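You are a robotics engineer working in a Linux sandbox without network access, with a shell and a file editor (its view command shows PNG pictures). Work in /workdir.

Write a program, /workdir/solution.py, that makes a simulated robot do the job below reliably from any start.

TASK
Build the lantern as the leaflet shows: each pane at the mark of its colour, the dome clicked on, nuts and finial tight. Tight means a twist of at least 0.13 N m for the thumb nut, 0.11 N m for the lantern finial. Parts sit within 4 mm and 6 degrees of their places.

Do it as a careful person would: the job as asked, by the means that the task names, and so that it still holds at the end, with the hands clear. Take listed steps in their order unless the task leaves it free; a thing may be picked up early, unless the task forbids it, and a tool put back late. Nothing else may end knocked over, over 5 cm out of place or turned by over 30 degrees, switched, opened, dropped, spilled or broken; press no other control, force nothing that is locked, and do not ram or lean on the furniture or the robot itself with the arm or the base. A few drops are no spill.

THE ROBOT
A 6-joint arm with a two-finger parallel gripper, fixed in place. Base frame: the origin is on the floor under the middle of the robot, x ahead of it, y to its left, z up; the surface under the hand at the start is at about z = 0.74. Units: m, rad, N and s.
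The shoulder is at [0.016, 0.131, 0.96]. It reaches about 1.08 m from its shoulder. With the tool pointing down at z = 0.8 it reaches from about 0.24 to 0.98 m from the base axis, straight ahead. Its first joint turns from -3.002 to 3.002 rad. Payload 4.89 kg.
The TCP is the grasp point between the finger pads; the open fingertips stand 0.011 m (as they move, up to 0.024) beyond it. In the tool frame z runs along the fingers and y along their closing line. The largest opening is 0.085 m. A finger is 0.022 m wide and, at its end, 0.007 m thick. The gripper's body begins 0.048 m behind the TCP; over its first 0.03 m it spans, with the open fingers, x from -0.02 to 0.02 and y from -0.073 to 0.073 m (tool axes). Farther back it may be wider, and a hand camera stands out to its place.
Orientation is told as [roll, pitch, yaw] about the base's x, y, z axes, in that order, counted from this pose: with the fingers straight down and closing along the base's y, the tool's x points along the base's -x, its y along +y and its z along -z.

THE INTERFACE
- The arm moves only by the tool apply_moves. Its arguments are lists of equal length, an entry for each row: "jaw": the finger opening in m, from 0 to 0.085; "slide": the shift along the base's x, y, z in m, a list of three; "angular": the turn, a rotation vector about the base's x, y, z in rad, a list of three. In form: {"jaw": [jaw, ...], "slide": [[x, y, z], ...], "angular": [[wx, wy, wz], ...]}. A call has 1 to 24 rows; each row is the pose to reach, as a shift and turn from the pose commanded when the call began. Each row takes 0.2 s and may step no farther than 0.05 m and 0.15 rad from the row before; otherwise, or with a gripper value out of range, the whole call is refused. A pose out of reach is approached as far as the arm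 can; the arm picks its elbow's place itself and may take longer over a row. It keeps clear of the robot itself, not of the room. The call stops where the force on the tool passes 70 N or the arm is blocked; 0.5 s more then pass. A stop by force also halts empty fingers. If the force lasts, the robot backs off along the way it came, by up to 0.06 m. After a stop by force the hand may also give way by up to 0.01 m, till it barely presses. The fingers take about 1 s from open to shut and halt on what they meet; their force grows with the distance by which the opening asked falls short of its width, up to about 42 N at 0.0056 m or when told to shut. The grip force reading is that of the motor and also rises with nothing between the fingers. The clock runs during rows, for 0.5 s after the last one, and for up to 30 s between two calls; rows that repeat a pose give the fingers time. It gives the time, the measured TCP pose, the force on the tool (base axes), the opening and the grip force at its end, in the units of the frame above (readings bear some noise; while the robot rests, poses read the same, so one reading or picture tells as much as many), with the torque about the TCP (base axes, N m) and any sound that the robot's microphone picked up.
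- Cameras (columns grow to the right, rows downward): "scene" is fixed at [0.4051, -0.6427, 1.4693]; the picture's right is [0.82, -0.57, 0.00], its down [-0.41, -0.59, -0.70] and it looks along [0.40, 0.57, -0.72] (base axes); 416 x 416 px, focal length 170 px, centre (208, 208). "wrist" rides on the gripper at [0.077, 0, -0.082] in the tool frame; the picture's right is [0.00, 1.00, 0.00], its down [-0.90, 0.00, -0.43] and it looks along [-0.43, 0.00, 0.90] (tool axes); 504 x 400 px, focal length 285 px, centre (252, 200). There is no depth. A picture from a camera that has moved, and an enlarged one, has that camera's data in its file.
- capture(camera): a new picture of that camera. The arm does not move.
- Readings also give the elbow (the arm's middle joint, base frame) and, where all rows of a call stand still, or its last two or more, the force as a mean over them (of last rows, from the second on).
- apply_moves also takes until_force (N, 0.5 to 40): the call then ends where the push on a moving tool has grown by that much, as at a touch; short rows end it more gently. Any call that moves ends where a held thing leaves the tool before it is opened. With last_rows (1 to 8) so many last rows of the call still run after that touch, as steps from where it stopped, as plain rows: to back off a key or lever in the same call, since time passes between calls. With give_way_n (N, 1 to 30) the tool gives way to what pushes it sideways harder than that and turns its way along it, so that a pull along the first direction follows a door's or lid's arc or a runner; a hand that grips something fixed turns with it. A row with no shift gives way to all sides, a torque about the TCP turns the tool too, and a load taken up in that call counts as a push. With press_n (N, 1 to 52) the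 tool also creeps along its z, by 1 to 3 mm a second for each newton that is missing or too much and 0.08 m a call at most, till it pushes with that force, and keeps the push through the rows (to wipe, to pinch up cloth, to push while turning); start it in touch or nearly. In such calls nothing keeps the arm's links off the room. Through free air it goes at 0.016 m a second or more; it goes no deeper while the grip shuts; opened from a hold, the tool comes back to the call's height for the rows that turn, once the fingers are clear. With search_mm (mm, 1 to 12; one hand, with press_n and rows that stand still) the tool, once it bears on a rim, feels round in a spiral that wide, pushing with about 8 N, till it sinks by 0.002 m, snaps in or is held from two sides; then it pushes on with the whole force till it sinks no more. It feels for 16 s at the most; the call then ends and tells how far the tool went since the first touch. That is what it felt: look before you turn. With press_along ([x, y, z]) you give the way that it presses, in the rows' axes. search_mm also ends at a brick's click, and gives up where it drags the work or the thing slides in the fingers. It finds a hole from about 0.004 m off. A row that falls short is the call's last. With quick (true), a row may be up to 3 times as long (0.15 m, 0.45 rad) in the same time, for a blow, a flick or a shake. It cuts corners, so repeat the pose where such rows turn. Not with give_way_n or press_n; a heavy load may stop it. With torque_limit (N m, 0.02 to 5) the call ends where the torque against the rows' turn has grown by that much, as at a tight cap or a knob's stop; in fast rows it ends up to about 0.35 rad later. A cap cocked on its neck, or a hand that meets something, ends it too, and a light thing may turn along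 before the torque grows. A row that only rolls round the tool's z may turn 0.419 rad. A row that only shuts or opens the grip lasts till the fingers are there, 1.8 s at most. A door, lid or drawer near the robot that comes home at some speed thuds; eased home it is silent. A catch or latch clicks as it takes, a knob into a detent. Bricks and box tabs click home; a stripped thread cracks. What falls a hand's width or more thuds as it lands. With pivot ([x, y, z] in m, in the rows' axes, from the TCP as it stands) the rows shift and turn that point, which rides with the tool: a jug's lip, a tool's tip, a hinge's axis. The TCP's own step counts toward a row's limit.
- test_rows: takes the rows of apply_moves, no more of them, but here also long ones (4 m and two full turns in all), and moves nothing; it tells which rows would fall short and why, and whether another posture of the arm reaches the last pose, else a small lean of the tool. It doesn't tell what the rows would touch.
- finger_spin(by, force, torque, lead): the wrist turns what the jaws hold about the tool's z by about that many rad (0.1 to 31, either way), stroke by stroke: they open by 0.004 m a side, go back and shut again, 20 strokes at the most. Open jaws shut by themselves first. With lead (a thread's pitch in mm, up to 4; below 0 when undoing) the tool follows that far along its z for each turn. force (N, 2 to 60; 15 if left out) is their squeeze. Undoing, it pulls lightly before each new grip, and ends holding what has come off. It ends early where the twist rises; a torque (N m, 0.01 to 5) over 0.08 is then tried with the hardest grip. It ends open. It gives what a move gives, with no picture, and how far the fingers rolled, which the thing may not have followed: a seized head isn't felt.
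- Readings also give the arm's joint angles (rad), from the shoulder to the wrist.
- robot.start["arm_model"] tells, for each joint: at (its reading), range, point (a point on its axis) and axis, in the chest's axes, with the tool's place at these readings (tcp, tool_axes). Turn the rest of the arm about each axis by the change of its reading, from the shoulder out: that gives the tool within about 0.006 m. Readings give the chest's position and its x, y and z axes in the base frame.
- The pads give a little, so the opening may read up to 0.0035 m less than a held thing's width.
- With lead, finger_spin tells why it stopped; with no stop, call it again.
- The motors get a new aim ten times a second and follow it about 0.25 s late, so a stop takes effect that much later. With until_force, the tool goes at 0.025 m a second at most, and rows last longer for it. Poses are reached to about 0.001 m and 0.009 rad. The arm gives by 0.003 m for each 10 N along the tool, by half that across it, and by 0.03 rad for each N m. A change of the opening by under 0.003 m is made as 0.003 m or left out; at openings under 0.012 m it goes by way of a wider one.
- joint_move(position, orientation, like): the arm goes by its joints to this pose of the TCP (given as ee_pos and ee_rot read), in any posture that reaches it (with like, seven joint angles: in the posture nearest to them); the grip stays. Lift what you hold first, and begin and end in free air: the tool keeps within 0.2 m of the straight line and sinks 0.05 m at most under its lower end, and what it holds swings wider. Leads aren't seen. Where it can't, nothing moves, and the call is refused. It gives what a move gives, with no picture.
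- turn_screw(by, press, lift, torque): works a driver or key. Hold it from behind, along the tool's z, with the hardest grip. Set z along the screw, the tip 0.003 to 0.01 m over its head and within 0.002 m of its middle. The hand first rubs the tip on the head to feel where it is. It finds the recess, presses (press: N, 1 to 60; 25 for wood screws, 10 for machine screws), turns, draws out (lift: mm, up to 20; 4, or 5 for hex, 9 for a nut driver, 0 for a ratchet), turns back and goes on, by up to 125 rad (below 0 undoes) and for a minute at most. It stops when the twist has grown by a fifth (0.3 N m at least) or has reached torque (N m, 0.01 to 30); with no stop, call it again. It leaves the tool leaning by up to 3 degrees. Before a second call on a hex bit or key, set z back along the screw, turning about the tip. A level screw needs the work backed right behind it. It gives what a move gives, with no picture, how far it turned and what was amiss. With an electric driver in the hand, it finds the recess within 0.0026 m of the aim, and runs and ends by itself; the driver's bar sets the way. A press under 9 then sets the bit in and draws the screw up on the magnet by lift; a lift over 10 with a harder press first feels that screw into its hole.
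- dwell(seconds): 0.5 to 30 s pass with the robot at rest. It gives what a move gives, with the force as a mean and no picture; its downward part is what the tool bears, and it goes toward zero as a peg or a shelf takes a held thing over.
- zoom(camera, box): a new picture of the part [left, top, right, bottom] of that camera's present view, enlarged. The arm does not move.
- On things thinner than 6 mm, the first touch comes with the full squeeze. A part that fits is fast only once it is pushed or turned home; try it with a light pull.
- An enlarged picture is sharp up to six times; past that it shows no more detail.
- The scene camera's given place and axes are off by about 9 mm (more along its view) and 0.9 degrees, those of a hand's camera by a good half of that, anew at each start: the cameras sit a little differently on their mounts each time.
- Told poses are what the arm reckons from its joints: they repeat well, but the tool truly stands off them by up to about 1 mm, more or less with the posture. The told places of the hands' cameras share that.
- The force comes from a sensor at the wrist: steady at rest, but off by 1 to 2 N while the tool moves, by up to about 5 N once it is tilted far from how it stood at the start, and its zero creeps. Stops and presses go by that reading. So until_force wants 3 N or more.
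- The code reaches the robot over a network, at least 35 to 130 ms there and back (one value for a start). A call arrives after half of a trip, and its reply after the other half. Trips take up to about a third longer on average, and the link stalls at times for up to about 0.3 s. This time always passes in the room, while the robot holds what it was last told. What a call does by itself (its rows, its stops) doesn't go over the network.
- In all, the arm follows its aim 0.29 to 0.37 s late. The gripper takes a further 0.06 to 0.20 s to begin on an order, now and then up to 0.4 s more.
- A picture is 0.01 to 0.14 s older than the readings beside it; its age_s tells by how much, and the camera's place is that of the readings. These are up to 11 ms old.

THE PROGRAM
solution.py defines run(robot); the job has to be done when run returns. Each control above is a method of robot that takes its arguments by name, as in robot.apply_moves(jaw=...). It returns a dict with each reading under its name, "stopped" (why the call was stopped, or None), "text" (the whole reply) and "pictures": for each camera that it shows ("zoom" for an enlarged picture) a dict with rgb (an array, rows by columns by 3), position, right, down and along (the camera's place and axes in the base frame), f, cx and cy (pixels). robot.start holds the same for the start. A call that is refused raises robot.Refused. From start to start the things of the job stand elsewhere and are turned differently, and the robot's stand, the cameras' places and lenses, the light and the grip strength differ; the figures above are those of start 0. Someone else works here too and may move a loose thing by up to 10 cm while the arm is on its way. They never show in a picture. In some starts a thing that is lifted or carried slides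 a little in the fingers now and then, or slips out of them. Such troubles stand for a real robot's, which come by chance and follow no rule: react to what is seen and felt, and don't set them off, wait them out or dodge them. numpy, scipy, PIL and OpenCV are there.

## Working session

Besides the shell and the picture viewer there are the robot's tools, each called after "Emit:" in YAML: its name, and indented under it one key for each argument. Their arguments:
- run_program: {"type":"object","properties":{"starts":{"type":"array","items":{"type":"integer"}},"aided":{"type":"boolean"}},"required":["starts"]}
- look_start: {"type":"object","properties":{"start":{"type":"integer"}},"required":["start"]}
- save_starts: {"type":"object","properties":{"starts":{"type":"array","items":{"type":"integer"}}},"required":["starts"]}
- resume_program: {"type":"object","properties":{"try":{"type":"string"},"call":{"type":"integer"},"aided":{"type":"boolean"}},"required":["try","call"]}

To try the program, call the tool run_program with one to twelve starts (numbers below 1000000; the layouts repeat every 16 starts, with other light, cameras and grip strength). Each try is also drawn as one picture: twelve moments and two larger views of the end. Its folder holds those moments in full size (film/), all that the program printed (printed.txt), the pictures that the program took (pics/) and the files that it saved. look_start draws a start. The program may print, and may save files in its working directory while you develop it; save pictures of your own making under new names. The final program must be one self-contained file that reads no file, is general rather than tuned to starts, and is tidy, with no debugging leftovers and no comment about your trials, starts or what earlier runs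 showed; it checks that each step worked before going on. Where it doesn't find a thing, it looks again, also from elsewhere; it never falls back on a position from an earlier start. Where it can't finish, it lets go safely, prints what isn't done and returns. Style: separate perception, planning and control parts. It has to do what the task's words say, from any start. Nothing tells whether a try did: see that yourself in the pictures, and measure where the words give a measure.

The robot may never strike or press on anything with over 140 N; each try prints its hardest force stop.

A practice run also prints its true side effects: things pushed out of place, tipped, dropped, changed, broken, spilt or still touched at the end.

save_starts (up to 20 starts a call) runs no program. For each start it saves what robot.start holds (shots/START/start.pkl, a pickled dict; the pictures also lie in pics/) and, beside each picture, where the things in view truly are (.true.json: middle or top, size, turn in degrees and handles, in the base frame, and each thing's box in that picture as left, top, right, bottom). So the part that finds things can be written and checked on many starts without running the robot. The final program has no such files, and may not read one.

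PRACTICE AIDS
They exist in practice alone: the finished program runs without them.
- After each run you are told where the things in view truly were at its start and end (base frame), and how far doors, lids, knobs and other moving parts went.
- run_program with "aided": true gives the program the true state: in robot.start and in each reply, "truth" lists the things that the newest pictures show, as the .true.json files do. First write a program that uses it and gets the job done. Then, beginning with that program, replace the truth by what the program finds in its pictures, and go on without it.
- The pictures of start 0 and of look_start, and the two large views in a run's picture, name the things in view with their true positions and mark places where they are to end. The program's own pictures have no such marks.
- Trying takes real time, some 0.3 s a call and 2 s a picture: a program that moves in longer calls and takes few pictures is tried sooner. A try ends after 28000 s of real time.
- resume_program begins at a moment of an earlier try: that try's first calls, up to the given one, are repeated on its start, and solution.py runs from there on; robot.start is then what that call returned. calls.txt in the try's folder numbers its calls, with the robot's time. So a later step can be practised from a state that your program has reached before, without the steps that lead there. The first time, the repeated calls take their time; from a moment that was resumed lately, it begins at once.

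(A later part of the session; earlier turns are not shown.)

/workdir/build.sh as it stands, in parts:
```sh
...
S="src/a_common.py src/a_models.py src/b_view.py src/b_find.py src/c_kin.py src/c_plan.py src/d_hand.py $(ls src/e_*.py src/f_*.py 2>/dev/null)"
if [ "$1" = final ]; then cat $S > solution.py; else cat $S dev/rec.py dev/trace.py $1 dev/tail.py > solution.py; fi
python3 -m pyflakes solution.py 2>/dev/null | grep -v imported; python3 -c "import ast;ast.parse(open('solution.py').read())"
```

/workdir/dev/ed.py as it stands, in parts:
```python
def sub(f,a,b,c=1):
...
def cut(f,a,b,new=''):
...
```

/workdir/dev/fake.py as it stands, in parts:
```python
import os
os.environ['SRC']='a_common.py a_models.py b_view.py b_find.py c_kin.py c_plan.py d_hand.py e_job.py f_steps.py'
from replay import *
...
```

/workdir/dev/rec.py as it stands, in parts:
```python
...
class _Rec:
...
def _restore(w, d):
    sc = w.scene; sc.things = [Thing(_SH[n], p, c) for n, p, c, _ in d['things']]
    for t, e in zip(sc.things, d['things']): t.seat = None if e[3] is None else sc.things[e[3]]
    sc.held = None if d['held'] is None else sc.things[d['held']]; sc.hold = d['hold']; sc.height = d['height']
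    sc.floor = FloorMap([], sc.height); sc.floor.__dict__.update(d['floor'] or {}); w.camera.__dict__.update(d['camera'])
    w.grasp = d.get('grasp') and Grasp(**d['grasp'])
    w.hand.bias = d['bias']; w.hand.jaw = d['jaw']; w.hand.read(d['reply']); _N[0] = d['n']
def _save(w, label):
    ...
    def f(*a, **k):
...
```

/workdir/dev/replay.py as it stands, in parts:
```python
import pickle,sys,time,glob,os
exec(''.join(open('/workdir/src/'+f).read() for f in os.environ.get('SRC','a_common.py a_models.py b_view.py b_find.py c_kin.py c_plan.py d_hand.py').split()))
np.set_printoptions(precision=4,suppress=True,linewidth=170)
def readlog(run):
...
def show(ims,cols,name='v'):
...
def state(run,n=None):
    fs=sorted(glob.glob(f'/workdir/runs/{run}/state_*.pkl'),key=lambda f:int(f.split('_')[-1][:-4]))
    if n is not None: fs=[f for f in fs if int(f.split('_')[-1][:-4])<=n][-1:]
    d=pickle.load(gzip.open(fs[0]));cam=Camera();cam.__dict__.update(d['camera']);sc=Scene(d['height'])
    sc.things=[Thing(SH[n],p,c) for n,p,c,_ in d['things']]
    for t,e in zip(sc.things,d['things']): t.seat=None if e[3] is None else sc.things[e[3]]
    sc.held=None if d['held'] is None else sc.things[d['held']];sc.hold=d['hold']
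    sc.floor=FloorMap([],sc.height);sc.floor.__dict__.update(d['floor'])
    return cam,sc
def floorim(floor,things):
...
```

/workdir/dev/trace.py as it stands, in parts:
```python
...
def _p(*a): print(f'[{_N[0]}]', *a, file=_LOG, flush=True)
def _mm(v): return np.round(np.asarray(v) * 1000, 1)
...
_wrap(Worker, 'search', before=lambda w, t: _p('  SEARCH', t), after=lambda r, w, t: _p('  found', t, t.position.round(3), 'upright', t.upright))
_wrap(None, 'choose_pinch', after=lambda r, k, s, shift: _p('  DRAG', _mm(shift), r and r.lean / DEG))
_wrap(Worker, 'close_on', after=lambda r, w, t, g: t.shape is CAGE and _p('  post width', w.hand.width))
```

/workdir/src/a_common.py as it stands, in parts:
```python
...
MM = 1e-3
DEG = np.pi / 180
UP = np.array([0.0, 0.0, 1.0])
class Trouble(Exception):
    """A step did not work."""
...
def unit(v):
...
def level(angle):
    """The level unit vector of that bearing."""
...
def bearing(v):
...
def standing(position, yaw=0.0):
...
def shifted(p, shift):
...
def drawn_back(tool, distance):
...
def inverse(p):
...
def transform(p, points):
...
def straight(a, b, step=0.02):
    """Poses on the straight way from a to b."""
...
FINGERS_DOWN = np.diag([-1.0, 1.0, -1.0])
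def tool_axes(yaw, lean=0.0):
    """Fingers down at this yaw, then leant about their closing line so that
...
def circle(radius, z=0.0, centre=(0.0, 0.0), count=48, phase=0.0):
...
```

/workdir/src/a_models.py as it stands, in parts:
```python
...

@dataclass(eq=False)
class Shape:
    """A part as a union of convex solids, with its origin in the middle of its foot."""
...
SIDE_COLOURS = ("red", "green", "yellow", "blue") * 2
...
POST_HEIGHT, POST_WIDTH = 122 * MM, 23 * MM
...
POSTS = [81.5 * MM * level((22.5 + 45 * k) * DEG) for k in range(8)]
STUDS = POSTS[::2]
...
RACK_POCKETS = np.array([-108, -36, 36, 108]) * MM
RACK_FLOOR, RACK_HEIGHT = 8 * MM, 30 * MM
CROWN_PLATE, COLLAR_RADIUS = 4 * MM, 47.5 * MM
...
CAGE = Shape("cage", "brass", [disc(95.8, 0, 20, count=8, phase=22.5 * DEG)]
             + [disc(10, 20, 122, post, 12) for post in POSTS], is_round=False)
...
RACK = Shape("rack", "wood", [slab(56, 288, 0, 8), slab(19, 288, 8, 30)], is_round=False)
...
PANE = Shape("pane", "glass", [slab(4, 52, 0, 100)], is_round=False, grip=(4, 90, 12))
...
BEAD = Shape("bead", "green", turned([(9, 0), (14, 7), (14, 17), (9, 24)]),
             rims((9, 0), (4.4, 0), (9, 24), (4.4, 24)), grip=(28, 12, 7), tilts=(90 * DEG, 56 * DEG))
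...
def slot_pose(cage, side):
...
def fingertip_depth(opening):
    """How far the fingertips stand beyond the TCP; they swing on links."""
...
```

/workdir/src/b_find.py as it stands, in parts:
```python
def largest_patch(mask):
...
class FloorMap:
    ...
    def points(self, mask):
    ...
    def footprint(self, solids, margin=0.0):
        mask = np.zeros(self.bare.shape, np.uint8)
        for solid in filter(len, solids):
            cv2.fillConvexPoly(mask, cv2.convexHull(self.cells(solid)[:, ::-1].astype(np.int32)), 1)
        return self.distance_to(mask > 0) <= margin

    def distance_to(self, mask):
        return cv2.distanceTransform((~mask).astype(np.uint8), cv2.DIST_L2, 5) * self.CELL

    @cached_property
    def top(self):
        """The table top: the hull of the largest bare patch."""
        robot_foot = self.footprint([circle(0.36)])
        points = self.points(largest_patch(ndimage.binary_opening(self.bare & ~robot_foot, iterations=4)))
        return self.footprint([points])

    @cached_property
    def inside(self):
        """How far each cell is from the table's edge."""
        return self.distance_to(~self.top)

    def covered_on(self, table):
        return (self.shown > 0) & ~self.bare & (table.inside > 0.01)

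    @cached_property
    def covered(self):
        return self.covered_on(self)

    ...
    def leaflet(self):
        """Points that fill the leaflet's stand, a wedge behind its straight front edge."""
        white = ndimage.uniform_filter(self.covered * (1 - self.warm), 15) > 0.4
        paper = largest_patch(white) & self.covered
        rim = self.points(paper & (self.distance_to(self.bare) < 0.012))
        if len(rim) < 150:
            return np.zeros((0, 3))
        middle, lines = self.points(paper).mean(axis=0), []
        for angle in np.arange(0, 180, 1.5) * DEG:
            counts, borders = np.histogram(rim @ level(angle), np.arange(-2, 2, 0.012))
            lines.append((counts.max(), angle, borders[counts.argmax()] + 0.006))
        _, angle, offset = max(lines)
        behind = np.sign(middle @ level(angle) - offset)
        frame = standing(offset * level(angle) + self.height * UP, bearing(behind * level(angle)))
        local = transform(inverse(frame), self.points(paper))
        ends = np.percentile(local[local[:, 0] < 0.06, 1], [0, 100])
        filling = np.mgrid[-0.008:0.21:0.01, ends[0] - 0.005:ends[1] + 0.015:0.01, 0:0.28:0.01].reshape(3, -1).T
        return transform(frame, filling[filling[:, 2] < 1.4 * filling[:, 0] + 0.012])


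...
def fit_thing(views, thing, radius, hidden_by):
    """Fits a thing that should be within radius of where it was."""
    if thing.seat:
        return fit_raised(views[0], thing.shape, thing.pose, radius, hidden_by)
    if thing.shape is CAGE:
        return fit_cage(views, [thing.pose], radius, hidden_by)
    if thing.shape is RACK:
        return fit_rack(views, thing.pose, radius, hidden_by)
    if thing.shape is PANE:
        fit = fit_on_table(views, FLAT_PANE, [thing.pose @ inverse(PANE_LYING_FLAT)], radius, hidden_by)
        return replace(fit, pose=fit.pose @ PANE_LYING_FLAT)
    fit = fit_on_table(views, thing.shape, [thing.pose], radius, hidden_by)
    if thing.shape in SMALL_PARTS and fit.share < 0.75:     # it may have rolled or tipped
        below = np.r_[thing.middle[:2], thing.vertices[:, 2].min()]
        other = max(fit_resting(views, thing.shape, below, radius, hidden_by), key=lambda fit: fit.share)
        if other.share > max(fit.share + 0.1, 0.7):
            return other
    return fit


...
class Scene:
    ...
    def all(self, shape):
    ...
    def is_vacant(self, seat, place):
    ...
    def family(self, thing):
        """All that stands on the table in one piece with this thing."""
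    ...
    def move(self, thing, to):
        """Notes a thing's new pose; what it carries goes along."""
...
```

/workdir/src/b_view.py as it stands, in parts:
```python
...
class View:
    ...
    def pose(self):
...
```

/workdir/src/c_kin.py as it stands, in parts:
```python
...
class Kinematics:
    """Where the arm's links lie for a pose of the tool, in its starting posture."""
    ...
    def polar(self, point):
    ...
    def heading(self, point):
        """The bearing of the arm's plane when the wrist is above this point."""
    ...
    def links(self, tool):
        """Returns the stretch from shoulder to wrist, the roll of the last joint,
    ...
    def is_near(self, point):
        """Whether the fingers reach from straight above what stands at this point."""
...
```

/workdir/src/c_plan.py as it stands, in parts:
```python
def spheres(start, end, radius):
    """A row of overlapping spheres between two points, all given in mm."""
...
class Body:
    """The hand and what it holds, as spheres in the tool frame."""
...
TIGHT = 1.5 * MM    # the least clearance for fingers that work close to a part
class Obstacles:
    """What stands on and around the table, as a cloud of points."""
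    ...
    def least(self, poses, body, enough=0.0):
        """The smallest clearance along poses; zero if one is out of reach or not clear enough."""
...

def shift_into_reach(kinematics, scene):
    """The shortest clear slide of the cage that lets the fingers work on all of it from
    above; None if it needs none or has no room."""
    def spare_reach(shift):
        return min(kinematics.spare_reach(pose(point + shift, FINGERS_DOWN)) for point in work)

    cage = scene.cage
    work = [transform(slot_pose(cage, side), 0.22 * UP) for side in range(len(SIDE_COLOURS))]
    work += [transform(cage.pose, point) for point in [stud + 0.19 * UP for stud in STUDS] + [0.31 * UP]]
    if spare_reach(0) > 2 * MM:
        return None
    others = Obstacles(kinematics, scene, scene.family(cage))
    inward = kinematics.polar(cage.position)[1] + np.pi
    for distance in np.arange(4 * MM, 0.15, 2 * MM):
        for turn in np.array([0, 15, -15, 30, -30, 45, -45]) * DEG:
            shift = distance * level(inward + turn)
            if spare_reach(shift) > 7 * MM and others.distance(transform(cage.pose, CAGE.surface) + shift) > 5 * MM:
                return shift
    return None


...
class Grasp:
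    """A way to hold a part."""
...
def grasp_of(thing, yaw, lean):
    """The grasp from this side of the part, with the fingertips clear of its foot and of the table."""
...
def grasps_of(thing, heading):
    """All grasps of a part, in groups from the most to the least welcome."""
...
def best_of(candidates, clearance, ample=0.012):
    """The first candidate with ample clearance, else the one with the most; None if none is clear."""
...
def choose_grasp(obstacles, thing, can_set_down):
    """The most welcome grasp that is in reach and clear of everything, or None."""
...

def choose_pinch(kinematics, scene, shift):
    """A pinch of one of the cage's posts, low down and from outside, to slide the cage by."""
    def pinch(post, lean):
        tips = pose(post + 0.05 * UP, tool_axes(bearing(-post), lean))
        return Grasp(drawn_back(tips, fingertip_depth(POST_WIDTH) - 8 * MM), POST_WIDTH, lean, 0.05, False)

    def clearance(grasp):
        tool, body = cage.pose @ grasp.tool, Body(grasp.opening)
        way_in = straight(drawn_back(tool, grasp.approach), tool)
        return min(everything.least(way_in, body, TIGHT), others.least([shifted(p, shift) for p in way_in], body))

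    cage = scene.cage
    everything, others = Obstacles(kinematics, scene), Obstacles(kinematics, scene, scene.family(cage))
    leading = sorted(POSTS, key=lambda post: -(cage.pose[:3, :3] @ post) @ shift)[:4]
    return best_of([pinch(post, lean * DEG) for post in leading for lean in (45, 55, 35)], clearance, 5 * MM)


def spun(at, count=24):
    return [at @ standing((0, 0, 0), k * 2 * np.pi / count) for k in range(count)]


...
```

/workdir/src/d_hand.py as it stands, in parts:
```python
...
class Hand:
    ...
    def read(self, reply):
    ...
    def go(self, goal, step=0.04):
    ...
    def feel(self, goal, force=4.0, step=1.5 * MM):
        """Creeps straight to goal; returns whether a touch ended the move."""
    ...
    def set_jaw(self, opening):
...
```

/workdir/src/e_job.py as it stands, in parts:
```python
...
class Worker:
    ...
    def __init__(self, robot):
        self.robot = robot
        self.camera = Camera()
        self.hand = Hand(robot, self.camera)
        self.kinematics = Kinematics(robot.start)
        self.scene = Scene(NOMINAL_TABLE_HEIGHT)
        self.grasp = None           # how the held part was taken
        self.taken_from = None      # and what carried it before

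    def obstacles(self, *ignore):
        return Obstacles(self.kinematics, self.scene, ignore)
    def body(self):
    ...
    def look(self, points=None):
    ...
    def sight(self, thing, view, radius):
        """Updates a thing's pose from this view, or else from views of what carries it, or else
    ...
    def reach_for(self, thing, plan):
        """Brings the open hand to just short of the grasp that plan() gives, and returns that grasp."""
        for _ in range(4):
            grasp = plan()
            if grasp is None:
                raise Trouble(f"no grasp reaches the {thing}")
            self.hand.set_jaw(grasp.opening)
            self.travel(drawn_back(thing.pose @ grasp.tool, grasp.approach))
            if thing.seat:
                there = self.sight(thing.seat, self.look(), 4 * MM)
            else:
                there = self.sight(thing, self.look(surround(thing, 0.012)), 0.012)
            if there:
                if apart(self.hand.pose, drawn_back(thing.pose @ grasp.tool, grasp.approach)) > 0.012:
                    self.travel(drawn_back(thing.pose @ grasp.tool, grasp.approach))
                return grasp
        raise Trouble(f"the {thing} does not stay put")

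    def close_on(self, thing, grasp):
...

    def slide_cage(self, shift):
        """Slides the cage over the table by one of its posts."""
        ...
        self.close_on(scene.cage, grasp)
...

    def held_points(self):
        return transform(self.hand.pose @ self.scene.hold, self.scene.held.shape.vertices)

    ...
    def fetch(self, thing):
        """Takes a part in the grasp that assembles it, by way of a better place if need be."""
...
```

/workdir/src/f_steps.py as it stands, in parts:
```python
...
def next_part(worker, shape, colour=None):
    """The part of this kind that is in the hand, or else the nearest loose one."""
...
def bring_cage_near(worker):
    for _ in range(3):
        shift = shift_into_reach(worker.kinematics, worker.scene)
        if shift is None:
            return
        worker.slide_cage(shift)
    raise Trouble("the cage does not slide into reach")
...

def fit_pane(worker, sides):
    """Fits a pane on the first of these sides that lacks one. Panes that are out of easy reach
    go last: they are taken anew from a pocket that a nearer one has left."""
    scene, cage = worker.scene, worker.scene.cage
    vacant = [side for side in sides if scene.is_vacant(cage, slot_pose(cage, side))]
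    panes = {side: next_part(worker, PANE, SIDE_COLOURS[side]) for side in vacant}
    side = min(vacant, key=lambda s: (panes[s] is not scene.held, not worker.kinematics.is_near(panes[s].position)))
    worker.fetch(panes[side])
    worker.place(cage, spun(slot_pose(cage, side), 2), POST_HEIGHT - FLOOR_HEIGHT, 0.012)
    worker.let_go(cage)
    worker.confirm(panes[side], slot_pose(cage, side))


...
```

```bash
cd /workdir/dev && cat > t13.py <<'EOF'
from replay import *
def why(o,K,tool,body):
    joints=K.links(tool)[2];arm=np.vstack([np.linspace(joints[0],joints[1],7),joints[2:]])
    c,r=transform(tool,body.spheres[:,:3]),body.spheres[:,3]
    da,ia=o.tree.query(arm);dh,ih=o.tree.query(c);a=np.argmin(da);h=np.argmin(dh-r)
    return f'arm{a} {1000*(da[a]-.062):.0f} at {arm[a].round(2)} vs {o.tree.data[ia[a]].round(2)} | hand {1000*(dh-r)[h]:.0f} {body.spheres[h].round(3)} vs {o.tree.data[ih[h]].round(2)}'
cam,sc=state('030_start47',214);K=Kinematics(readlog('030_start47')[0][3]);print(K.__dict__)
t=[p for p in sc.all(PANE) if p.colour=='blue' and p.root is not sc.cage][0]
sc.things=[p for p in sc.things if p is t or p.shape is not PANE]
o=Obstacles(K,sc,[t])
for lean in (50,60,70):
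    g=grasp_of(t,-np.pi/2,lean*DEG);print(lean,why(o,K,t.pose@g.tool,Body(g.opening)))
cam,sc=state('030_start39',415);K=Kinematics(readlog('030_start39')[0][3])
b=sc.all(BEAD)[0];b.pose=pose([.853,.029,sc.height]);o=Obstacles(K,sc,[b])
for g in grasps_of(b,K.heading(b.position))[0][::4]: print(why(o,K,b.pose@g.tool,Body(g.opening)))
EOF
python3 t13.py
```

```text
{'shoulder': array([ 0.06  , -0.0001,  0.9601]), 'upper_arm': np.float64(0.42501890071379567), 'forearm': np.float64(0.3919800120391608), 'side': np.float64(0.13398072000000003), 'wrist': np.float64(0.10000922806799632), 'tool': np.float64(0.24201011), 'roll_limit': 2.93433}
50 arm6 10 at [0.73 0.49 0.94] vs [0.7  0.51 0.87] | hand 48 [ 0.083  0.004 -0.094  0.024] vs [0.72 0.7  0.77]
60 arm6 -29 at [0.73 0.47 0.89] vs [0.73 0.45 0.86] | hand 25 [ 0.083  0.004 -0.094  0.024] vs [0.72 0.7  0.77]
70 arm6 -50 at [0.74 0.46 0.84] vs [0.74 0.45 0.83] | hand 2 [ 0.083  0.004 -0.094  0.024] vs [0.72 0.71 0.77]
arm8 -39 at [0.85 0.03 1.01] vs [0.88 0.03 1.01] | hand -21 [ 0.     0.    -0.15   0.044] vs [0.88 0.03 0.92]
arm8 -39 at [0.85 0.03 1.01] vs [0.88 0.03 1.01] | hand -21 [ 0.     0.    -0.15   0.044] vs [0.88 0.03 0.92]
arm8 -39 at [0.85 0.03 1.01] vs [0.88 0.03 1.01] | hand -21 [ 0.     0.    -0.15   0.044] vs [0.88 0.03 0.92]
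arm8 -39 at [0.85 0.03 1.01] vs [0.88 0.03 1.01] | hand -21 [ 0.083 -0.004 -0.094  0.024] vs [0.87 0.11 0.86]
arm8 -39 at [0.85 0.03 1.01] vs [0.88 0.03 1.01] | hand -21 [ 0.     0.    -0.15   0.044] vs [0.88 0.03 0.92]
arm8 -39 at [0.85 0.03 1.01] vs [0.88 0.03 1.01] | hand -21 [ 0.083  0.004 -0.094  0.024] vs [0.94 0.04 0.86]
```

View /workdir/runs/030_start39/film.png

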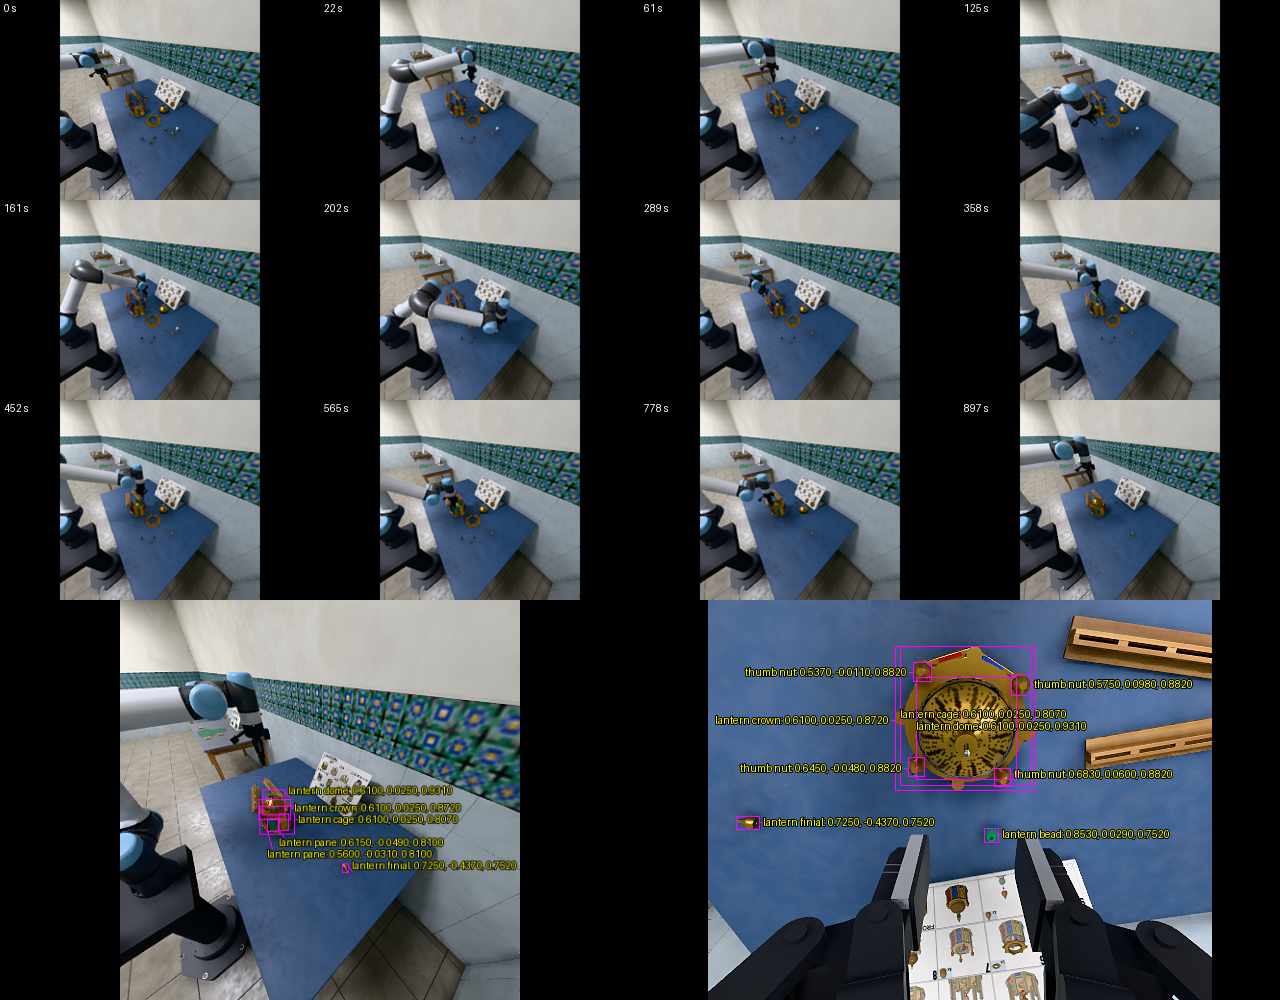

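```bash
cd /workdir/dev && cat > t14.py <<'EOF'
from replay import *
ims=[]
for run in sys.argv[1:]:
    fs=sorted(glob.glob(f'/workdir/runs/{run}/state_*.pkl'),key=lambda f:int(f.split('_')[-1][:-4]))
    cam,sc=state(run,int(fs[1].split('_')[-1][:-4]))
    for k in ('walls','leaflet','top','inside','covered'): sc.floor.__dict__.pop(k,None)
    im=floorim(sc.floor,sc.things);cv2.putText(im,run,(3,12),0,.45,(255,255,255),1);ims.append(im)
show(ims,3)
EOF
python3 t14.py 030_start32 030_start37 030_start39 030_start40 030_start41 030_start47
```

```text
(no output)
```

View /workdir/dev/v.png

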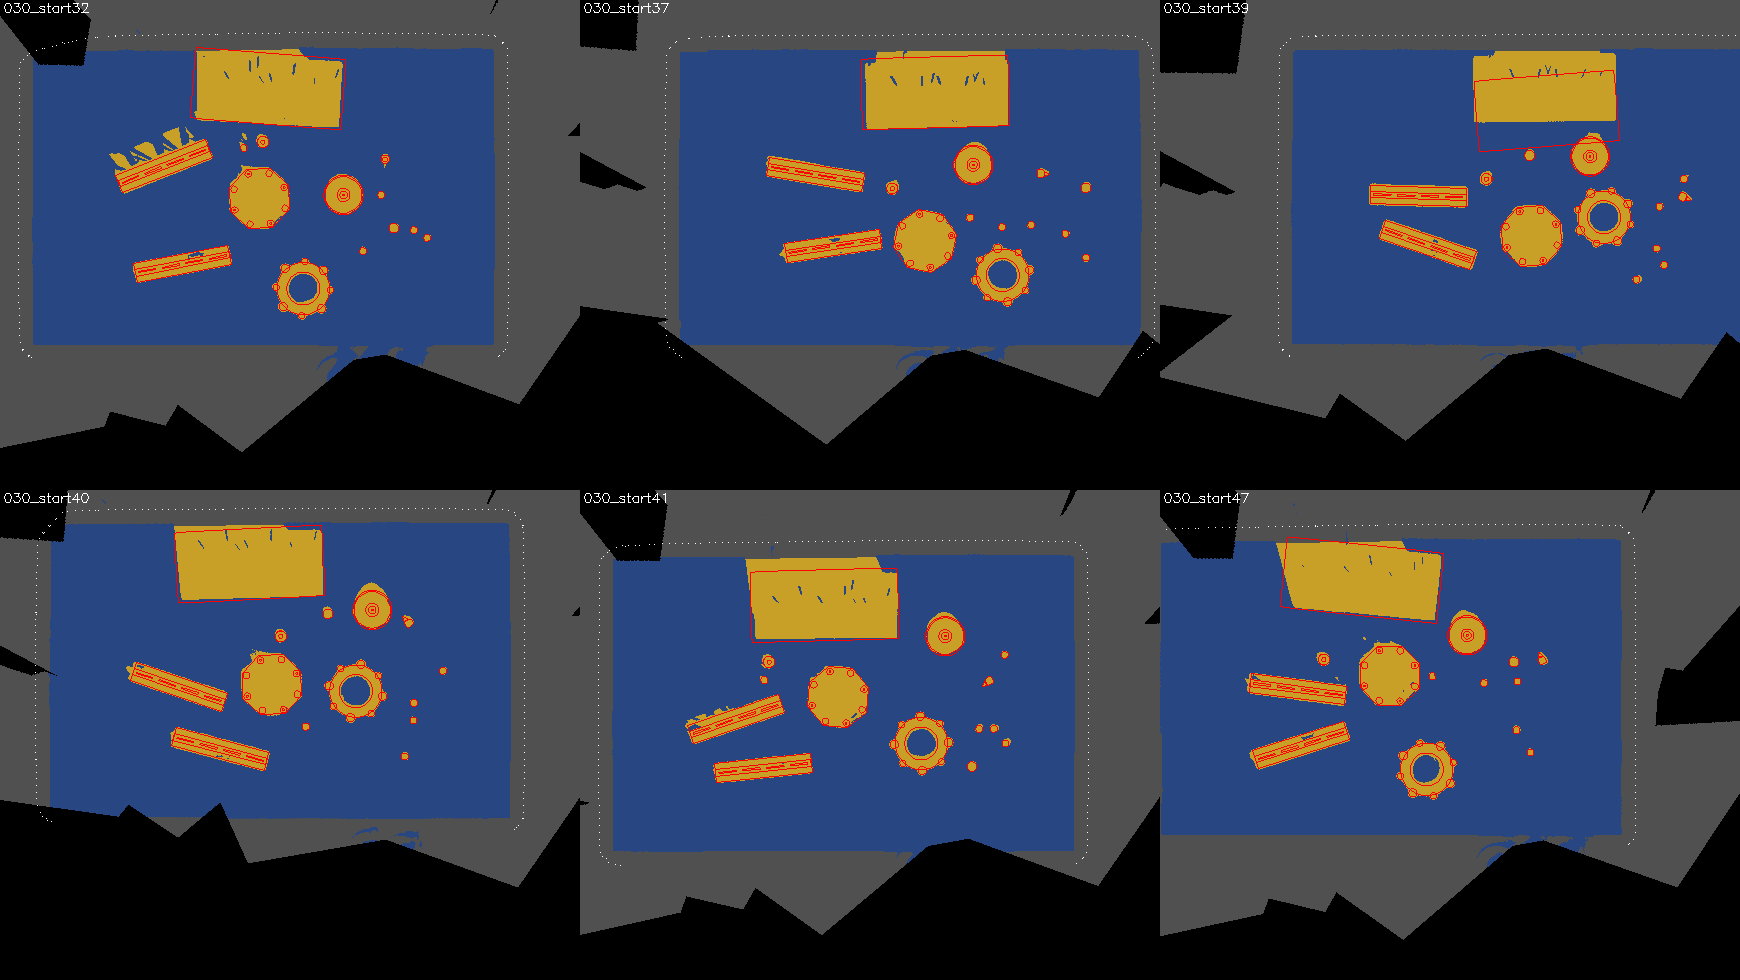

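```bash
cd /workdir/runs && grep -l -E "slipped|left the tool" */trace.txt */printed.txt 2>/dev/null; grep -B3 -A6 -E "slipped" */trace.txt | cut -c1-170 | head -90
```

```text
017_start4/trace.txt
022_start20/trace.txt
023_start19/trace.txt
023_start27/trace.txt
022_start20/trace.txt-[203]   refit rack [ 0.4 -0.2  0. ] r[0. 0. 0.] 0.99 146
022_start20/trace.txt-[210]   hold pane [-0.7 -0.  -0. ] r[-0.  -0.3 -0. ] 0.55 105 w4.0
022_start20/trace.txt-[210]      true-held [-0.  -0.  -0.3] tilt 0 yaw -0.1
022_start20/trace.txt:[211] TROUBLE a part slipped out of the fingers
022_start20/trace.txt-[242] TROUBLE the blue pane is nowhere to be seen
022_start20/trace.txt-[242] "solution.py", line 1485, in go
022_start20/trace.txt-  File "solution.py", line 1480, in follow
022_start20/trace.txt-  File "solution.py", line 1463, in run
022_start20/trace.txt-  File "solution.py", line 2078, in f
022_start20/trace.txt-  File "solution.py", line 1458, in call
022_start20/trace.txt:<run_path>.Trouble: a part slipped out of the fingers
022_start20/trace.txt-
022_start20/trace.txt-During handling of the above exception, another exception occurred:
022_start20/trace.txt-
022_start20/trace.txt-Traceback (most recent call last):
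022_start20/trace.txt-  File "solution.py", line 2120, in run
022_start20/trace.txt-  File "solution.py", line 2034, in run
--
023_start19/trace.txt-[231]   grasp blue pane [0.577 0.523 0.748] lean 0 w 4
023_start19/trace.txt-[234]   refit rack [-0.5  1.2  0. ] r[ 0.  0. -0.] 0.99 69
023_start19/trace.txt-[240]      true-held [ 0.2 -0.2 -0. ] tilt 1 yaw 0.2
023_start19/trace.txt:[241] TROUBLE a part slipped out of the fingers
023_start19/trace.txt-[244]   shows blue pane True
023_start19/trace.txt-[245]   grasp blue pane [0.576 0.524 0.748] lean 0 w 4
023_start19/trace.txt-[248]   refit rack [ 0.  -0.1  0. ] r[0. 0. 0.] 0.89 63
023_start19/trace.txt-[253]      true-held [-1.5 -0.4  0.1] tilt 0 yaw -0.1
023_start19/trace.txt-[257]   refit cage [-0.2  0.1  0. ] r[ 0.   0.  -0.1] 0.78 190
023_start19/trace.txt-[258]      true-held [-1.6  0.4 -0.3] tilt 0 yaw -0.3
--
023_start19/trace.txt-[329]   grasp red pane [0.678 0.653 0.749] lean 0 w 4
023_start19/trace.txt-[332]   refit rack [-0.3  0.7  0. ] r[ 0.  0. -0.] 1.00 107
023_start19/trace.txt-[338]      true-held [ 0.8 -0.1  0.7] tilt 0 yaw -0.1
023_start19/trace.txt:[339] TROUBLE a part slipped out of the fingers
023_start19/trace.txt-[342]   shows red pane True
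023_start19/trace.txt-[343]   grasp red pane [0.677 0.653 0.749] lean 0 w 4
023_start19/trace.txt-[346]   refit rack [ 0.1 -0.1  0. ] r[0. 0. 0.] 1.00 109
023_start19/trace.txt-[351]      true-held [ 1.8 -0.7  1.1] tilt 0 yaw 0.1
023_start19/trace.txt-[354]   refit cage [0.3 0.2 0. ] r[ 0.  0. -0.] 0.82 145
023_start19/trace.txt-[355]      true-held [2.6 0.1 0.5] tilt 0 yaw 0.3
--
023_start27/trace.txt-[416]   refit thumb nut [ 0.1 -0.4  0. ] r[0. 0. 0.] 0.90 336
023_start27/trace.txt-[423]   hold thumb nut [ 0.3 -0.3 -0. ] r[-0.   0.1  0. ] 0.92 308 w19.1
023_start27/trace.txt-[423]      true-held [ 0.1 -0.1 -1.1] tilt 0 yaw -37.1
023_start27/trace.txt:[425] TROUBLE a part slipped out of the fingers
023_start27/trace.txt-[426]   SEARCH thumb nut
023_start27/trace.txt-[433]   found thumb nut [ 0.77  -0.006  0.739] upright True
023_start27/trace.txt-[433]   grasp thumb nut [ 0.77  -0.006  0.739] lean 0 w 20
023_start27/trace.txt-[436]   refit thumb nut [0.1 0.5 0. ] r[0. 0. 0.] 0.94 343
023_start27/trace.txt-[443]   hold thumb nut [-0.  -0.3 -0. ] r[-0.  0.  0.] 0.93 319 w19.6
023_start27/trace.txt-[443]      true-held [-0.2 -0.2 -1.9] tilt 0 yaw -40.1
```

```bash
cd /workdir/dev && python3 t_calls.py 023_start27 422 426 300; python3 t_calls.py 023_start19 240 242 300;  python3 t_calls.py 023_start19 338 340 300; python3 t_calls.py 022_start20 210 212 300; grep -n -B4 -A3 "left the tool" ../runs/017_start4/trace.txt | cut -c1-200 | head -30; python3 - <<'EOF'
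from replay import *
log=readlog('023_start27')
for n,name,kw,r in log:
    if 423<=n<=433: print(n,[(t['name'],t['centre'],t['tilt']) for t in r.get('truth') or [] if 'nut' in t['name'] and t['centre'][0]>0.74 and t['centre'][1]<0.05])
EOF
```

```text
422 2r jaw0 [0. 0. 0.]  [ 714.9 -108.6  766.3] F [-0.7, -0.3, 0.6] T [0.08, -0.12, 0.02] w19.1 
423 zoom
424 5r jaw0 [-0.1  0.7 14.9]  [ 714.7 -107.2  781.2] F [-1.1, -0.3, -0.8] T [0.08, -0.17, 0.0] w19.1 
425 24r jaw0 [  2.9 506.3 145.3]  [729.9 -67.1 926.5] F [-1.0, -0.1, -0.2] T [0.04, -0.15, 0.01] w0.0 heard: thud stopped in row 8: the held thing left the tool; the commanded pose is now the measured one
426 6r jaw0 [ 0.   0.  73.1]  [729.7 -66.5 999.6] F [-1.1, -0.3, -0.7] T [0.05, -0.15, 0.0] w0.0 
240 2r jaw0 [0. 0. 0.]  [575.8 524.  850.1] F [0.2, 0.8, 0.8] T [-0.14, 0.06, 0.04] w4.1 
241 6r jaw0 [-0.1  1.3 34.5]  [575.6 525.5 885.1] F [0.8, 0.6, -0.2] T [-0.11, 0.12, 0.0] w0.0 stopped in row 6: the held thing left the tool; the commanded pose is now the measured one
242 7r jaw0 [  0.    0.  116.3]  [ 575.3  525.3 1001.4] F [0.5, 0.7, -0.5] T [-0.13, 0.09, 0.02] w0.0 
338 2r jaw0 [0. 0. 0.]  [676.9 653.7 850.7] F [0.9, 0.9, 0.9] T [-0.16, 0.11, 0.03] w4.1 
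339 6r jaw0 [ 0.1  0.1 34.4]  [677.2 654.4 885.3] F [0.4, 0.7, 0.1] T [-0.12, 0.08, 0.0] w0.0 stopped in row 6: the held thing left the tool; the commanded pose is now the measured one
340 8r jaw0 [-20.2 -21.5 116. ]  [ 657.2  632.6 1001.1] F [0.5, 1.1, 0.2] T [-0.18, 0.09, 0.02] w0.0 
210 zoom
211 6r jaw0 [ 0.6  0.4 34. ]  [766.9 552.  884.1] F [-0.3, 0.1, -0.8] T [-0.03, -0.02, -0.01] w0.0 stopped in row 6: the held thing left the tool; the commanded pose is now the measured one
212 7r jaw0 [-20.5 -16.  115.9]  [ 746.9  536.  1000. ] F [0.6, 0.5, -0.4] T [-0.09, 0.12, -0.01] w0.0 
13-[336]   refit cage [ 0.  -1.5  0. ] r[0. 0. 0.] 0.00 0
14-[369]   hold crown [0.  0.3 0.5] r[-0.8  0.1 -0. ] 0.74 257 w5.3
15-[369]      true-held [ 0.5  1.2 -0.8] tilt 1 yaw 1.9
16-[370]   refit cage [ 0.  -1.5  0. ] r[0. 0. 0.] 0.00 0
17:[390]     stop: stopped in row 7: the held thing left the tool; the commande [0.3 0.1 0.1]
18:[390] TROUBLE the arm stopped short (stopped in row 7: the held thing left the tool; the commanded pose is now the measured one)
19-[390]   File "solution.py", line 1759, in insert
20-    target = self.line_up(seat, target, depth + 0.012)
21-  File "solution.py", line 1739, in line_up
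--
32-                     0.03 if self.scene.held else 0.045)
33-                     ^^^^^^^^^^^^^^^^^^^^^^^^^^^^^^^^^^^
34-  File "solution.py", line 1449, in follow
35-    raise Trouble(f"the arm stopped short ({stopped})")
36:<run_path>.Trouble: the arm stopped short (stopped in row 7: the held thing left the tool; the commanded pose is now the measured one)
37-
423 []
424 []
425 [('thumb nut', [0.771, -0.006, 0.752], 3)]
426 [('thumb nut', [0.771, -0.006, 0.751], 0)]
427 [('thumb nut', [0.771, -0.006, 0.751], 0)]
428 [('thumb nut', [0.771, -0.006, 0.751], 0)]
429 [('thumb nut', [0.771, -0.006, 0.751], 0)]
430 [('thumb nut', [0.771, -0.006, 0.751], 0)]
431 [('thumb nut', [0.771, -0.006, 0.751], 0)]
432 [('thumb nut', [0.771, -0.006, 0.751], 0)]
433 [('thumb nut', [0.771, -0.006, 0.751], 0)]
```

```bash
cd /workdir/dev && cat ed.py && cp -r ../src /tmp/src_bak2 && python3 - <<'EOF'
from ed import *
cut('b_find.py','        rim = self.points(paper & (self.distance_to(self.bare)','        local = transform(inverse(frame), self.points(paper))','''        rim = self.points(paper & (self.distance_to(self.open_space) < 0.012))
        if len(rim) < 150:
            return np.zeros((0, 3))
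        middle, lines = self.points(paper).mean(axis=0), []
        for angle in bearing(middle) + np.arange(-60, 60, 1.5) * DEG:
            counts, borders = np.histogram(rim @ level(angle), np.arange(0, middle @ level(angle), 0.012))
            lines.append((counts.max(), angle, borders[counts.argmax()] + 0.006))
        _, angle, offset = max(lines)
        frame = standing(offset * level(angle) + self.height * UP, angle)
''')
cut('b_find.py','    @cached_property\n    def top(self):','    @cached_property\n    def inside','''    @cached_property
    def open_space(self):
        """The largest bare patch."""
        robot_foot = self.footprint([circle(0.36)])
        return largest_patch(ndimage.binary_opening(self.bare & ~robot_foot, iterations=4))

    @cached_property
    def top(self):
        return self.footprint([self.points(self.open_space)])

''')
sub('b_find.py','fit.share < 0.75:     # it may have','fit.share < 0.85:     # it may have')
cut('c_plan.py','def shift_into_reach','@dataclass\nclass Grasp','''def slide_inward(kinematics, scene, thing, longest, suffices):
    """The shortest clear slide of a thing towards the arm that suffices, or None."""
    others = Obstacles(kinematics, scene, scene.family(thing))
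    surface = transform(thing.pose, thing.shape.surface)
    inward = kinematics.polar(thing.position)[1] + np.pi
    for distance in np.arange(4 * MM, longest, 2 * MM):
        for turn in np.array([0, 15, -15, 30, -30, 45, -45]) * DEG:
            shift = distance * level(inward + turn)
            if suffices(shift) and others.distance(surface + shift) > 5 * MM:
                return shift
    return None


def cage_slide(kinematics, scene):
    """The slide of the cage that lets the fingers work on all of it from above; None if it
    needs none or has no room."""
    def spare_reach(shift):
        return min(kinematics.spare_reach(pose(point + shift, FINGERS_DOWN)) for point in work)

    cage = scene.cage
    work = [transform(slot_pose(cage, side), 0.22 * UP) for side in range(len(SIDE_COLOURS))]
    work += [transform(cage.pose, point) for point in [stud + 0.19 * UP for stud in STUDS] + [0.31 * UP]]
    if spare_reach(0) > 2 * MM:
        return None
    return slide_inward(kinematics, scene, cage, 0.15, lambda shift: spare_reach(shift) > 7 * MM)


def rack_slide(kinematics, scene, pane):
    """A slide of its rack that brings a pane nearer and leaves the rack about in its place, or None."""
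    def gain(shift):
        return kinematics.polar(pane.position)[0] - kinematics.polar(pane.position + shift)[0]

    for wanted in (0.032, 0.024, 0.015):
        shift = slide_inward(kinematics, scene, pane.seat, 0.039, lambda shift: gain(shift) > wanted)
        if shift is not None:
            return shift
    return None


''')
cut('c_plan.py','def choose_pinch','def spun','''def pinches_of(thing, shift):
    """Grasps to slide a thing by: a rack's wall from above, or one of the cage's leading posts,
    low down and from outside."""
    def pinch(point, width, yaw, lean):
        tips = pose(point, tool_axes(yaw, lean * DEG))
        return Grasp(drawn_back(tips, fingertip_depth(width) - 8 * MM), width, abs(lean) * DEG, 0.05, False)

    if thing.shape is RACK:
        return [pinch([0, y, RACK_HEIGHT - 6 * MM], RACK_WALL, yaw, lean) for lean in (0, 20, -20, 40, -40)
                for y in (0, -0.072, 0.072, -0.12, 0.12) for yaw in (np.pi / 2, -np.pi / 2)]
    leading = sorted(POSTS, key=lambda post: -(thing.pose[:3, :3] @ post) @ shift)[:4]
    return [pinch(post + 0.05 * UP, POST_WIDTH, bearing(-post), lean) for post in leading for lean in (45, 55, 35)]


def choose_pinch(kinematics, scene, thing, shift):
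    def clearance(grasp):
        tool, body = thing.pose @ grasp.tool, Body(grasp.opening)
        way_in = straight(drawn_back(tool, grasp.approach), tool)
        return min(everything.least(way_in, body, TIGHT), others.least([shifted(p, shift) for p in way_in], body))

    everything, others = Obstacles(kinematics, scene), Obstacles(kinematics, scene, scene.family(thing))
    return best_of(pinches_of(thing, shift), clearance, 5 * MM)


''')
sub('a_models.py','RACK_FLOOR, RACK_HEIGHT = 8 * MM, 30 * MM','RACK_FLOOR, RACK_HEIGHT, RACK_WALL = 8 * MM, 30 * MM, 19 * MM')
cut('e_job.py','    def slide_cage','    def held_points','''    def slide(self, thing, shift):
        """Slides the cage or a rack over the table."""
        hand, scene = self.hand, self.scene
        grasp = self.reach_for(thing, lambda: choose_pinch(self.kinematics, scene, thing, shift))
        self.close_on(thing, grasp)
        before = hand.pose
        hand.feel(shifted(before, shift), 30.0, 3 * MM)
        scene.move(thing, shifted(thing.pose, (hand.pose - before)[:3, 3] * [1, 1, 0]))
        self.slid.append(thing)
        hand.go(shifted(hand.pose, -unit(shift) * MM))
        hand.set_jaw(grasp.opening)
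        hand.go(drawn_back(hand.pose, grasp.approach), 0.02)
        self.sight(thing, None, 0.012)

    def reconsider(self, thing):
        """For a thing that no grasp reaches: its rack is slid nearer, once; any other gets a closer look."""
        if thing.seat and thing.seat.shape is RACK and thing.seat not in self.slid:
            shift = rack_slide(self.kinematics, self.scene, thing)
            if shift is not None:
                return self.slide(thing.seat, shift)
        self.sight(thing, None, 0.012)

''')
sub('e_job.py','''        self.taken_from = None      # and what carried it before
''','''        self.taken_from = None      # and what carried it before
        self.slid = []              # the things that were slid over the table
''')
cut('e_job.py','''        for _ in range(4):
            grasp = plan()''','            self.hand.set_jaw(grasp.opening)','''        for _ in range(4):
            grasp = plan()
            if grasp is None:
                self.reconsider(thing)
                grasp = plan()
            if grasp is None:
                raise Trouble(f"no grasp reaches the {thing}")
''')
sub('f_steps.py','shift = shift_into_reach(worker.kinematics, worker.scene)','shift = cage_slide(worker.kinematics, worker.scene)')
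sub('f_steps.py','worker.slide_cage(shift)','worker.slide(worker.scene.cage, shift)')
cut('f_steps.py','def fit_pane','    worker.fetch(panes[side])','''def fit_pane(worker, sides):
    """Fits a pane on the first of these sides that lacks one. Panes that are out of easy reach go
    last, the nearest first: they are taken anew from a pocket that another one has left."""
    def rank(side):
        point = panes[side].position
        return panes[side] is not scene.held, 0 if kinematics.is_near(point) else kinematics.polar(point)[0]

    scene, cage, kinematics = worker.scene, worker.scene.cage, worker.kinematics
    panes = {side: next_part(worker, PANE, SIDE_COLOURS[side]) for side in sides
             if scene.is_vacant(cage, slot_pose(cage, side))}
    side = min(panes, key=rank)
''')
s=open('trace.py').read()
s=s.replace("after=lambda r, k, s, shift: _p('  DRAG', _mm(shift)","after=lambda r, k, s, t, shift: _p('  DRAG', t, _mm(shift)").replace("t.shape is CAGE and _p('  post width'","t.shape in (CAGE, RACK) and _p('  post width'")
open('trace.py','w').write(s)
s=open('rec.py').read()
s=s.replace("w.camera.__dict__.update(d['camera'])\n    w.grasp","w.camera.__dict__.update(d['camera'])\n    for k in ('walls', 'leaflet', 'top', 'inside', 'covered'): sc.floor.__dict__.pop(k, None)\n    w.grasp")
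open('rec.py','w').write(s)
EOF
python3 t14.py 030_start32 030_start37 030_start39 030_start40 030_start41 030_start47 030_start45 023_start16 023_start17 023_start19 023_start26 023_start27 && python3 -c "
import cv2;i=cv2.imread('v.png');cv2.imwrite('v.png',cv2.resize(i,None,fx=.6,fy=.6,interpolation=cv2.INTER_AREA))"
cat > t13.py <<'EOF'
from replay import *
cam,sc=state('030_start47',214);K=Kinematics(readlog('030_start47')[0][3])
t=[p for p in sc.all(PANE) if p.colour=='blue' and p.root is not sc.cage][0]
sc.things=[p for p in sc.things if p is t or p.shape is not PANE or p.root is sc.cage]
print(choose_grasp(Obstacles(K,sc,[t]),t,lambda g:True))
t0=time.time();sh=rack_slide(K,sc,t);print(sh,time.time()-t0);g=choose_pinch(K,sc,t.seat,sh);print(g,time.time()-t0)
sc.move(t.seat,shifted(t.seat.pose,sh));print(choose_grasp(Obstacles(K,sc,[t]),t,lambda g:True))
EOF
python3 t13.py
```

```text
def sub(f,a,b,c=1):
    p='/workdir/src/'+f; s=open(p).read(); assert a in s,(f,a); open(p,'w').write(s.replace(a,b,c))
def cut(f,a,b,new=''):
    p='/workdir/src/'+f; s=open(p).read(); i=s.index(a); j=s.index(b,i) if b else len(s); open(p,'w').write(s[:i]+new+s[j:])
None
[-0.0229 -0.0251  0.    ] 0.02014017105102539
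Grasp(tool=array([[-0.    , -1.    ,  0.    ,  0.    ],
       [-1.    ,  0.    ,  0.    ,  0.12  ],
       [ 0.    ,  0.    , -1.    ,  0.0399],
       [ 0.    ,  0.    ,  0.    ,  1.    ]]), width=0.019, lean=0.0, approach=0.05, final=False, play=0.018) 0.06251239776611328
Grasp(tool=array([[-0.    ,  1.    ,  0.    , -0.    ],
       [ 0.766 ,  0.    , -0.6428,  0.0076],
       [-0.6428,  0.    , -0.766 ,  0.0991],
       [ 0.    ,  0.    ,  0.    ,  1.    ]]), width=np.float64(0.004), lean=0.6981317007977318, approach=np.float64(0.04400000000000001), final=False, play=0.018)
```

View /workdir/dev/v.png

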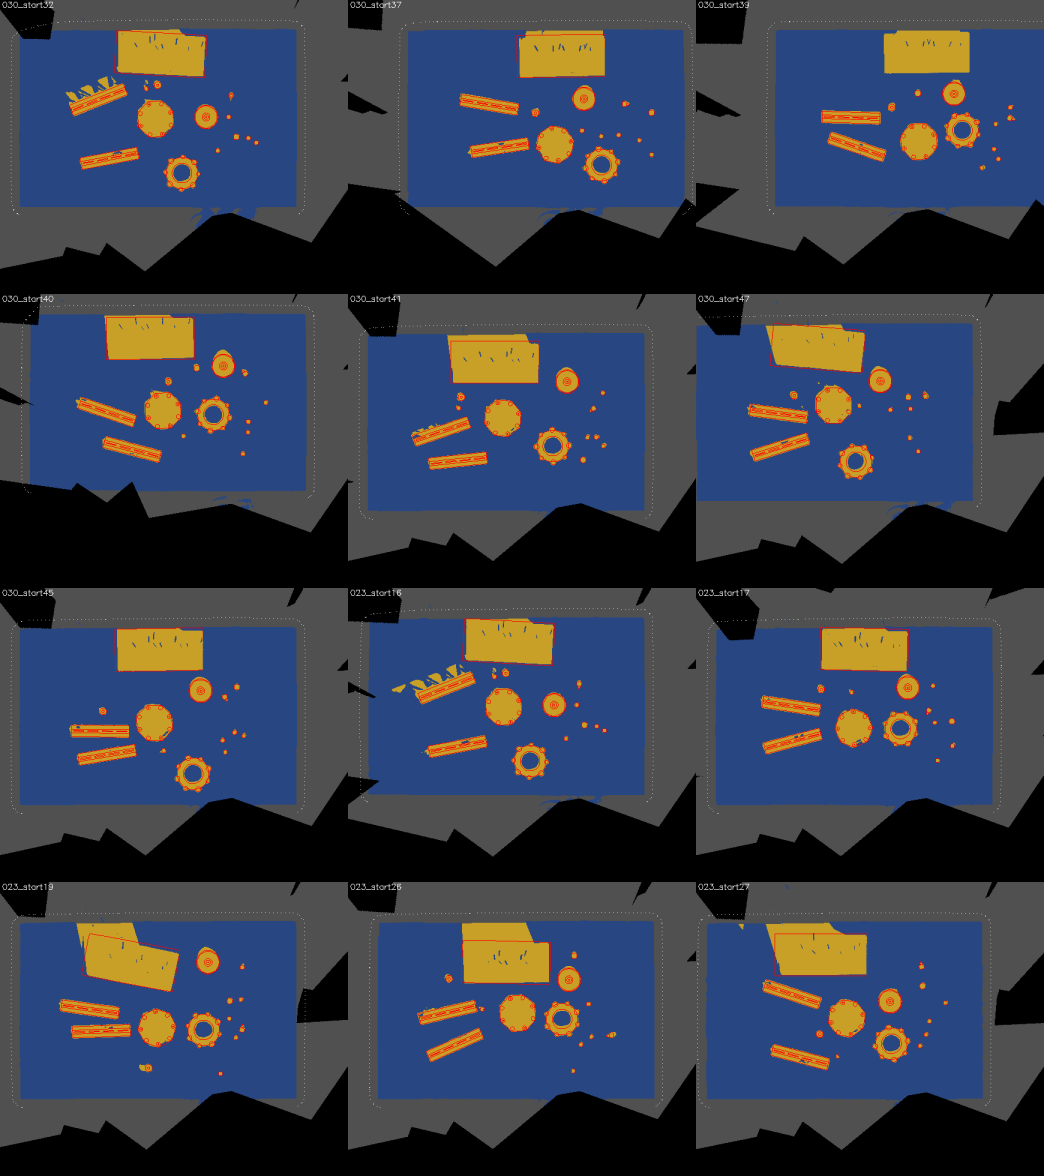

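```bash
cd /workdir/dev && python3 - <<'EOF'
from ed import *
cut('b_find.py','        white = ndimage.uniform_filter(self.covered','        middle, lines = self.points(paper)','''        filled = self.top & ~self.open_space & (self.shown > 0)
        core = largest_patch(self.distance_to(~filled) > 0.055)
        if core.sum() * self.CELL ** 2 < 0.012:
            return np.zeros((0, 3))
        paper = filled & (self.distance_to(core) < 0.08)
        rim = self.points(paper & (self.distance_to(self.open_space) < 0.012))
''')
sub('b_find.py','''a wedge behind its straight front edge."""''','''the largest thing there: a wedge behind its
        straight front edge."""''')
EOF
python3 t14.py 030_start32 030_start37 030_start39 030_start40 030_start41 030_start47 030_start45 023_start16 023_start17 023_start19 023_start26 023_start27 023_start31 022_start2 022_start20 && python3 -c "
import cv2;i=cv2.imread('v.png');cv2.imwrite('v.png',cv2.resize(i,None,fx=.5,fy=.5,interpolation=cv2.INTER_AREA))"
```

```text
(no output)
```

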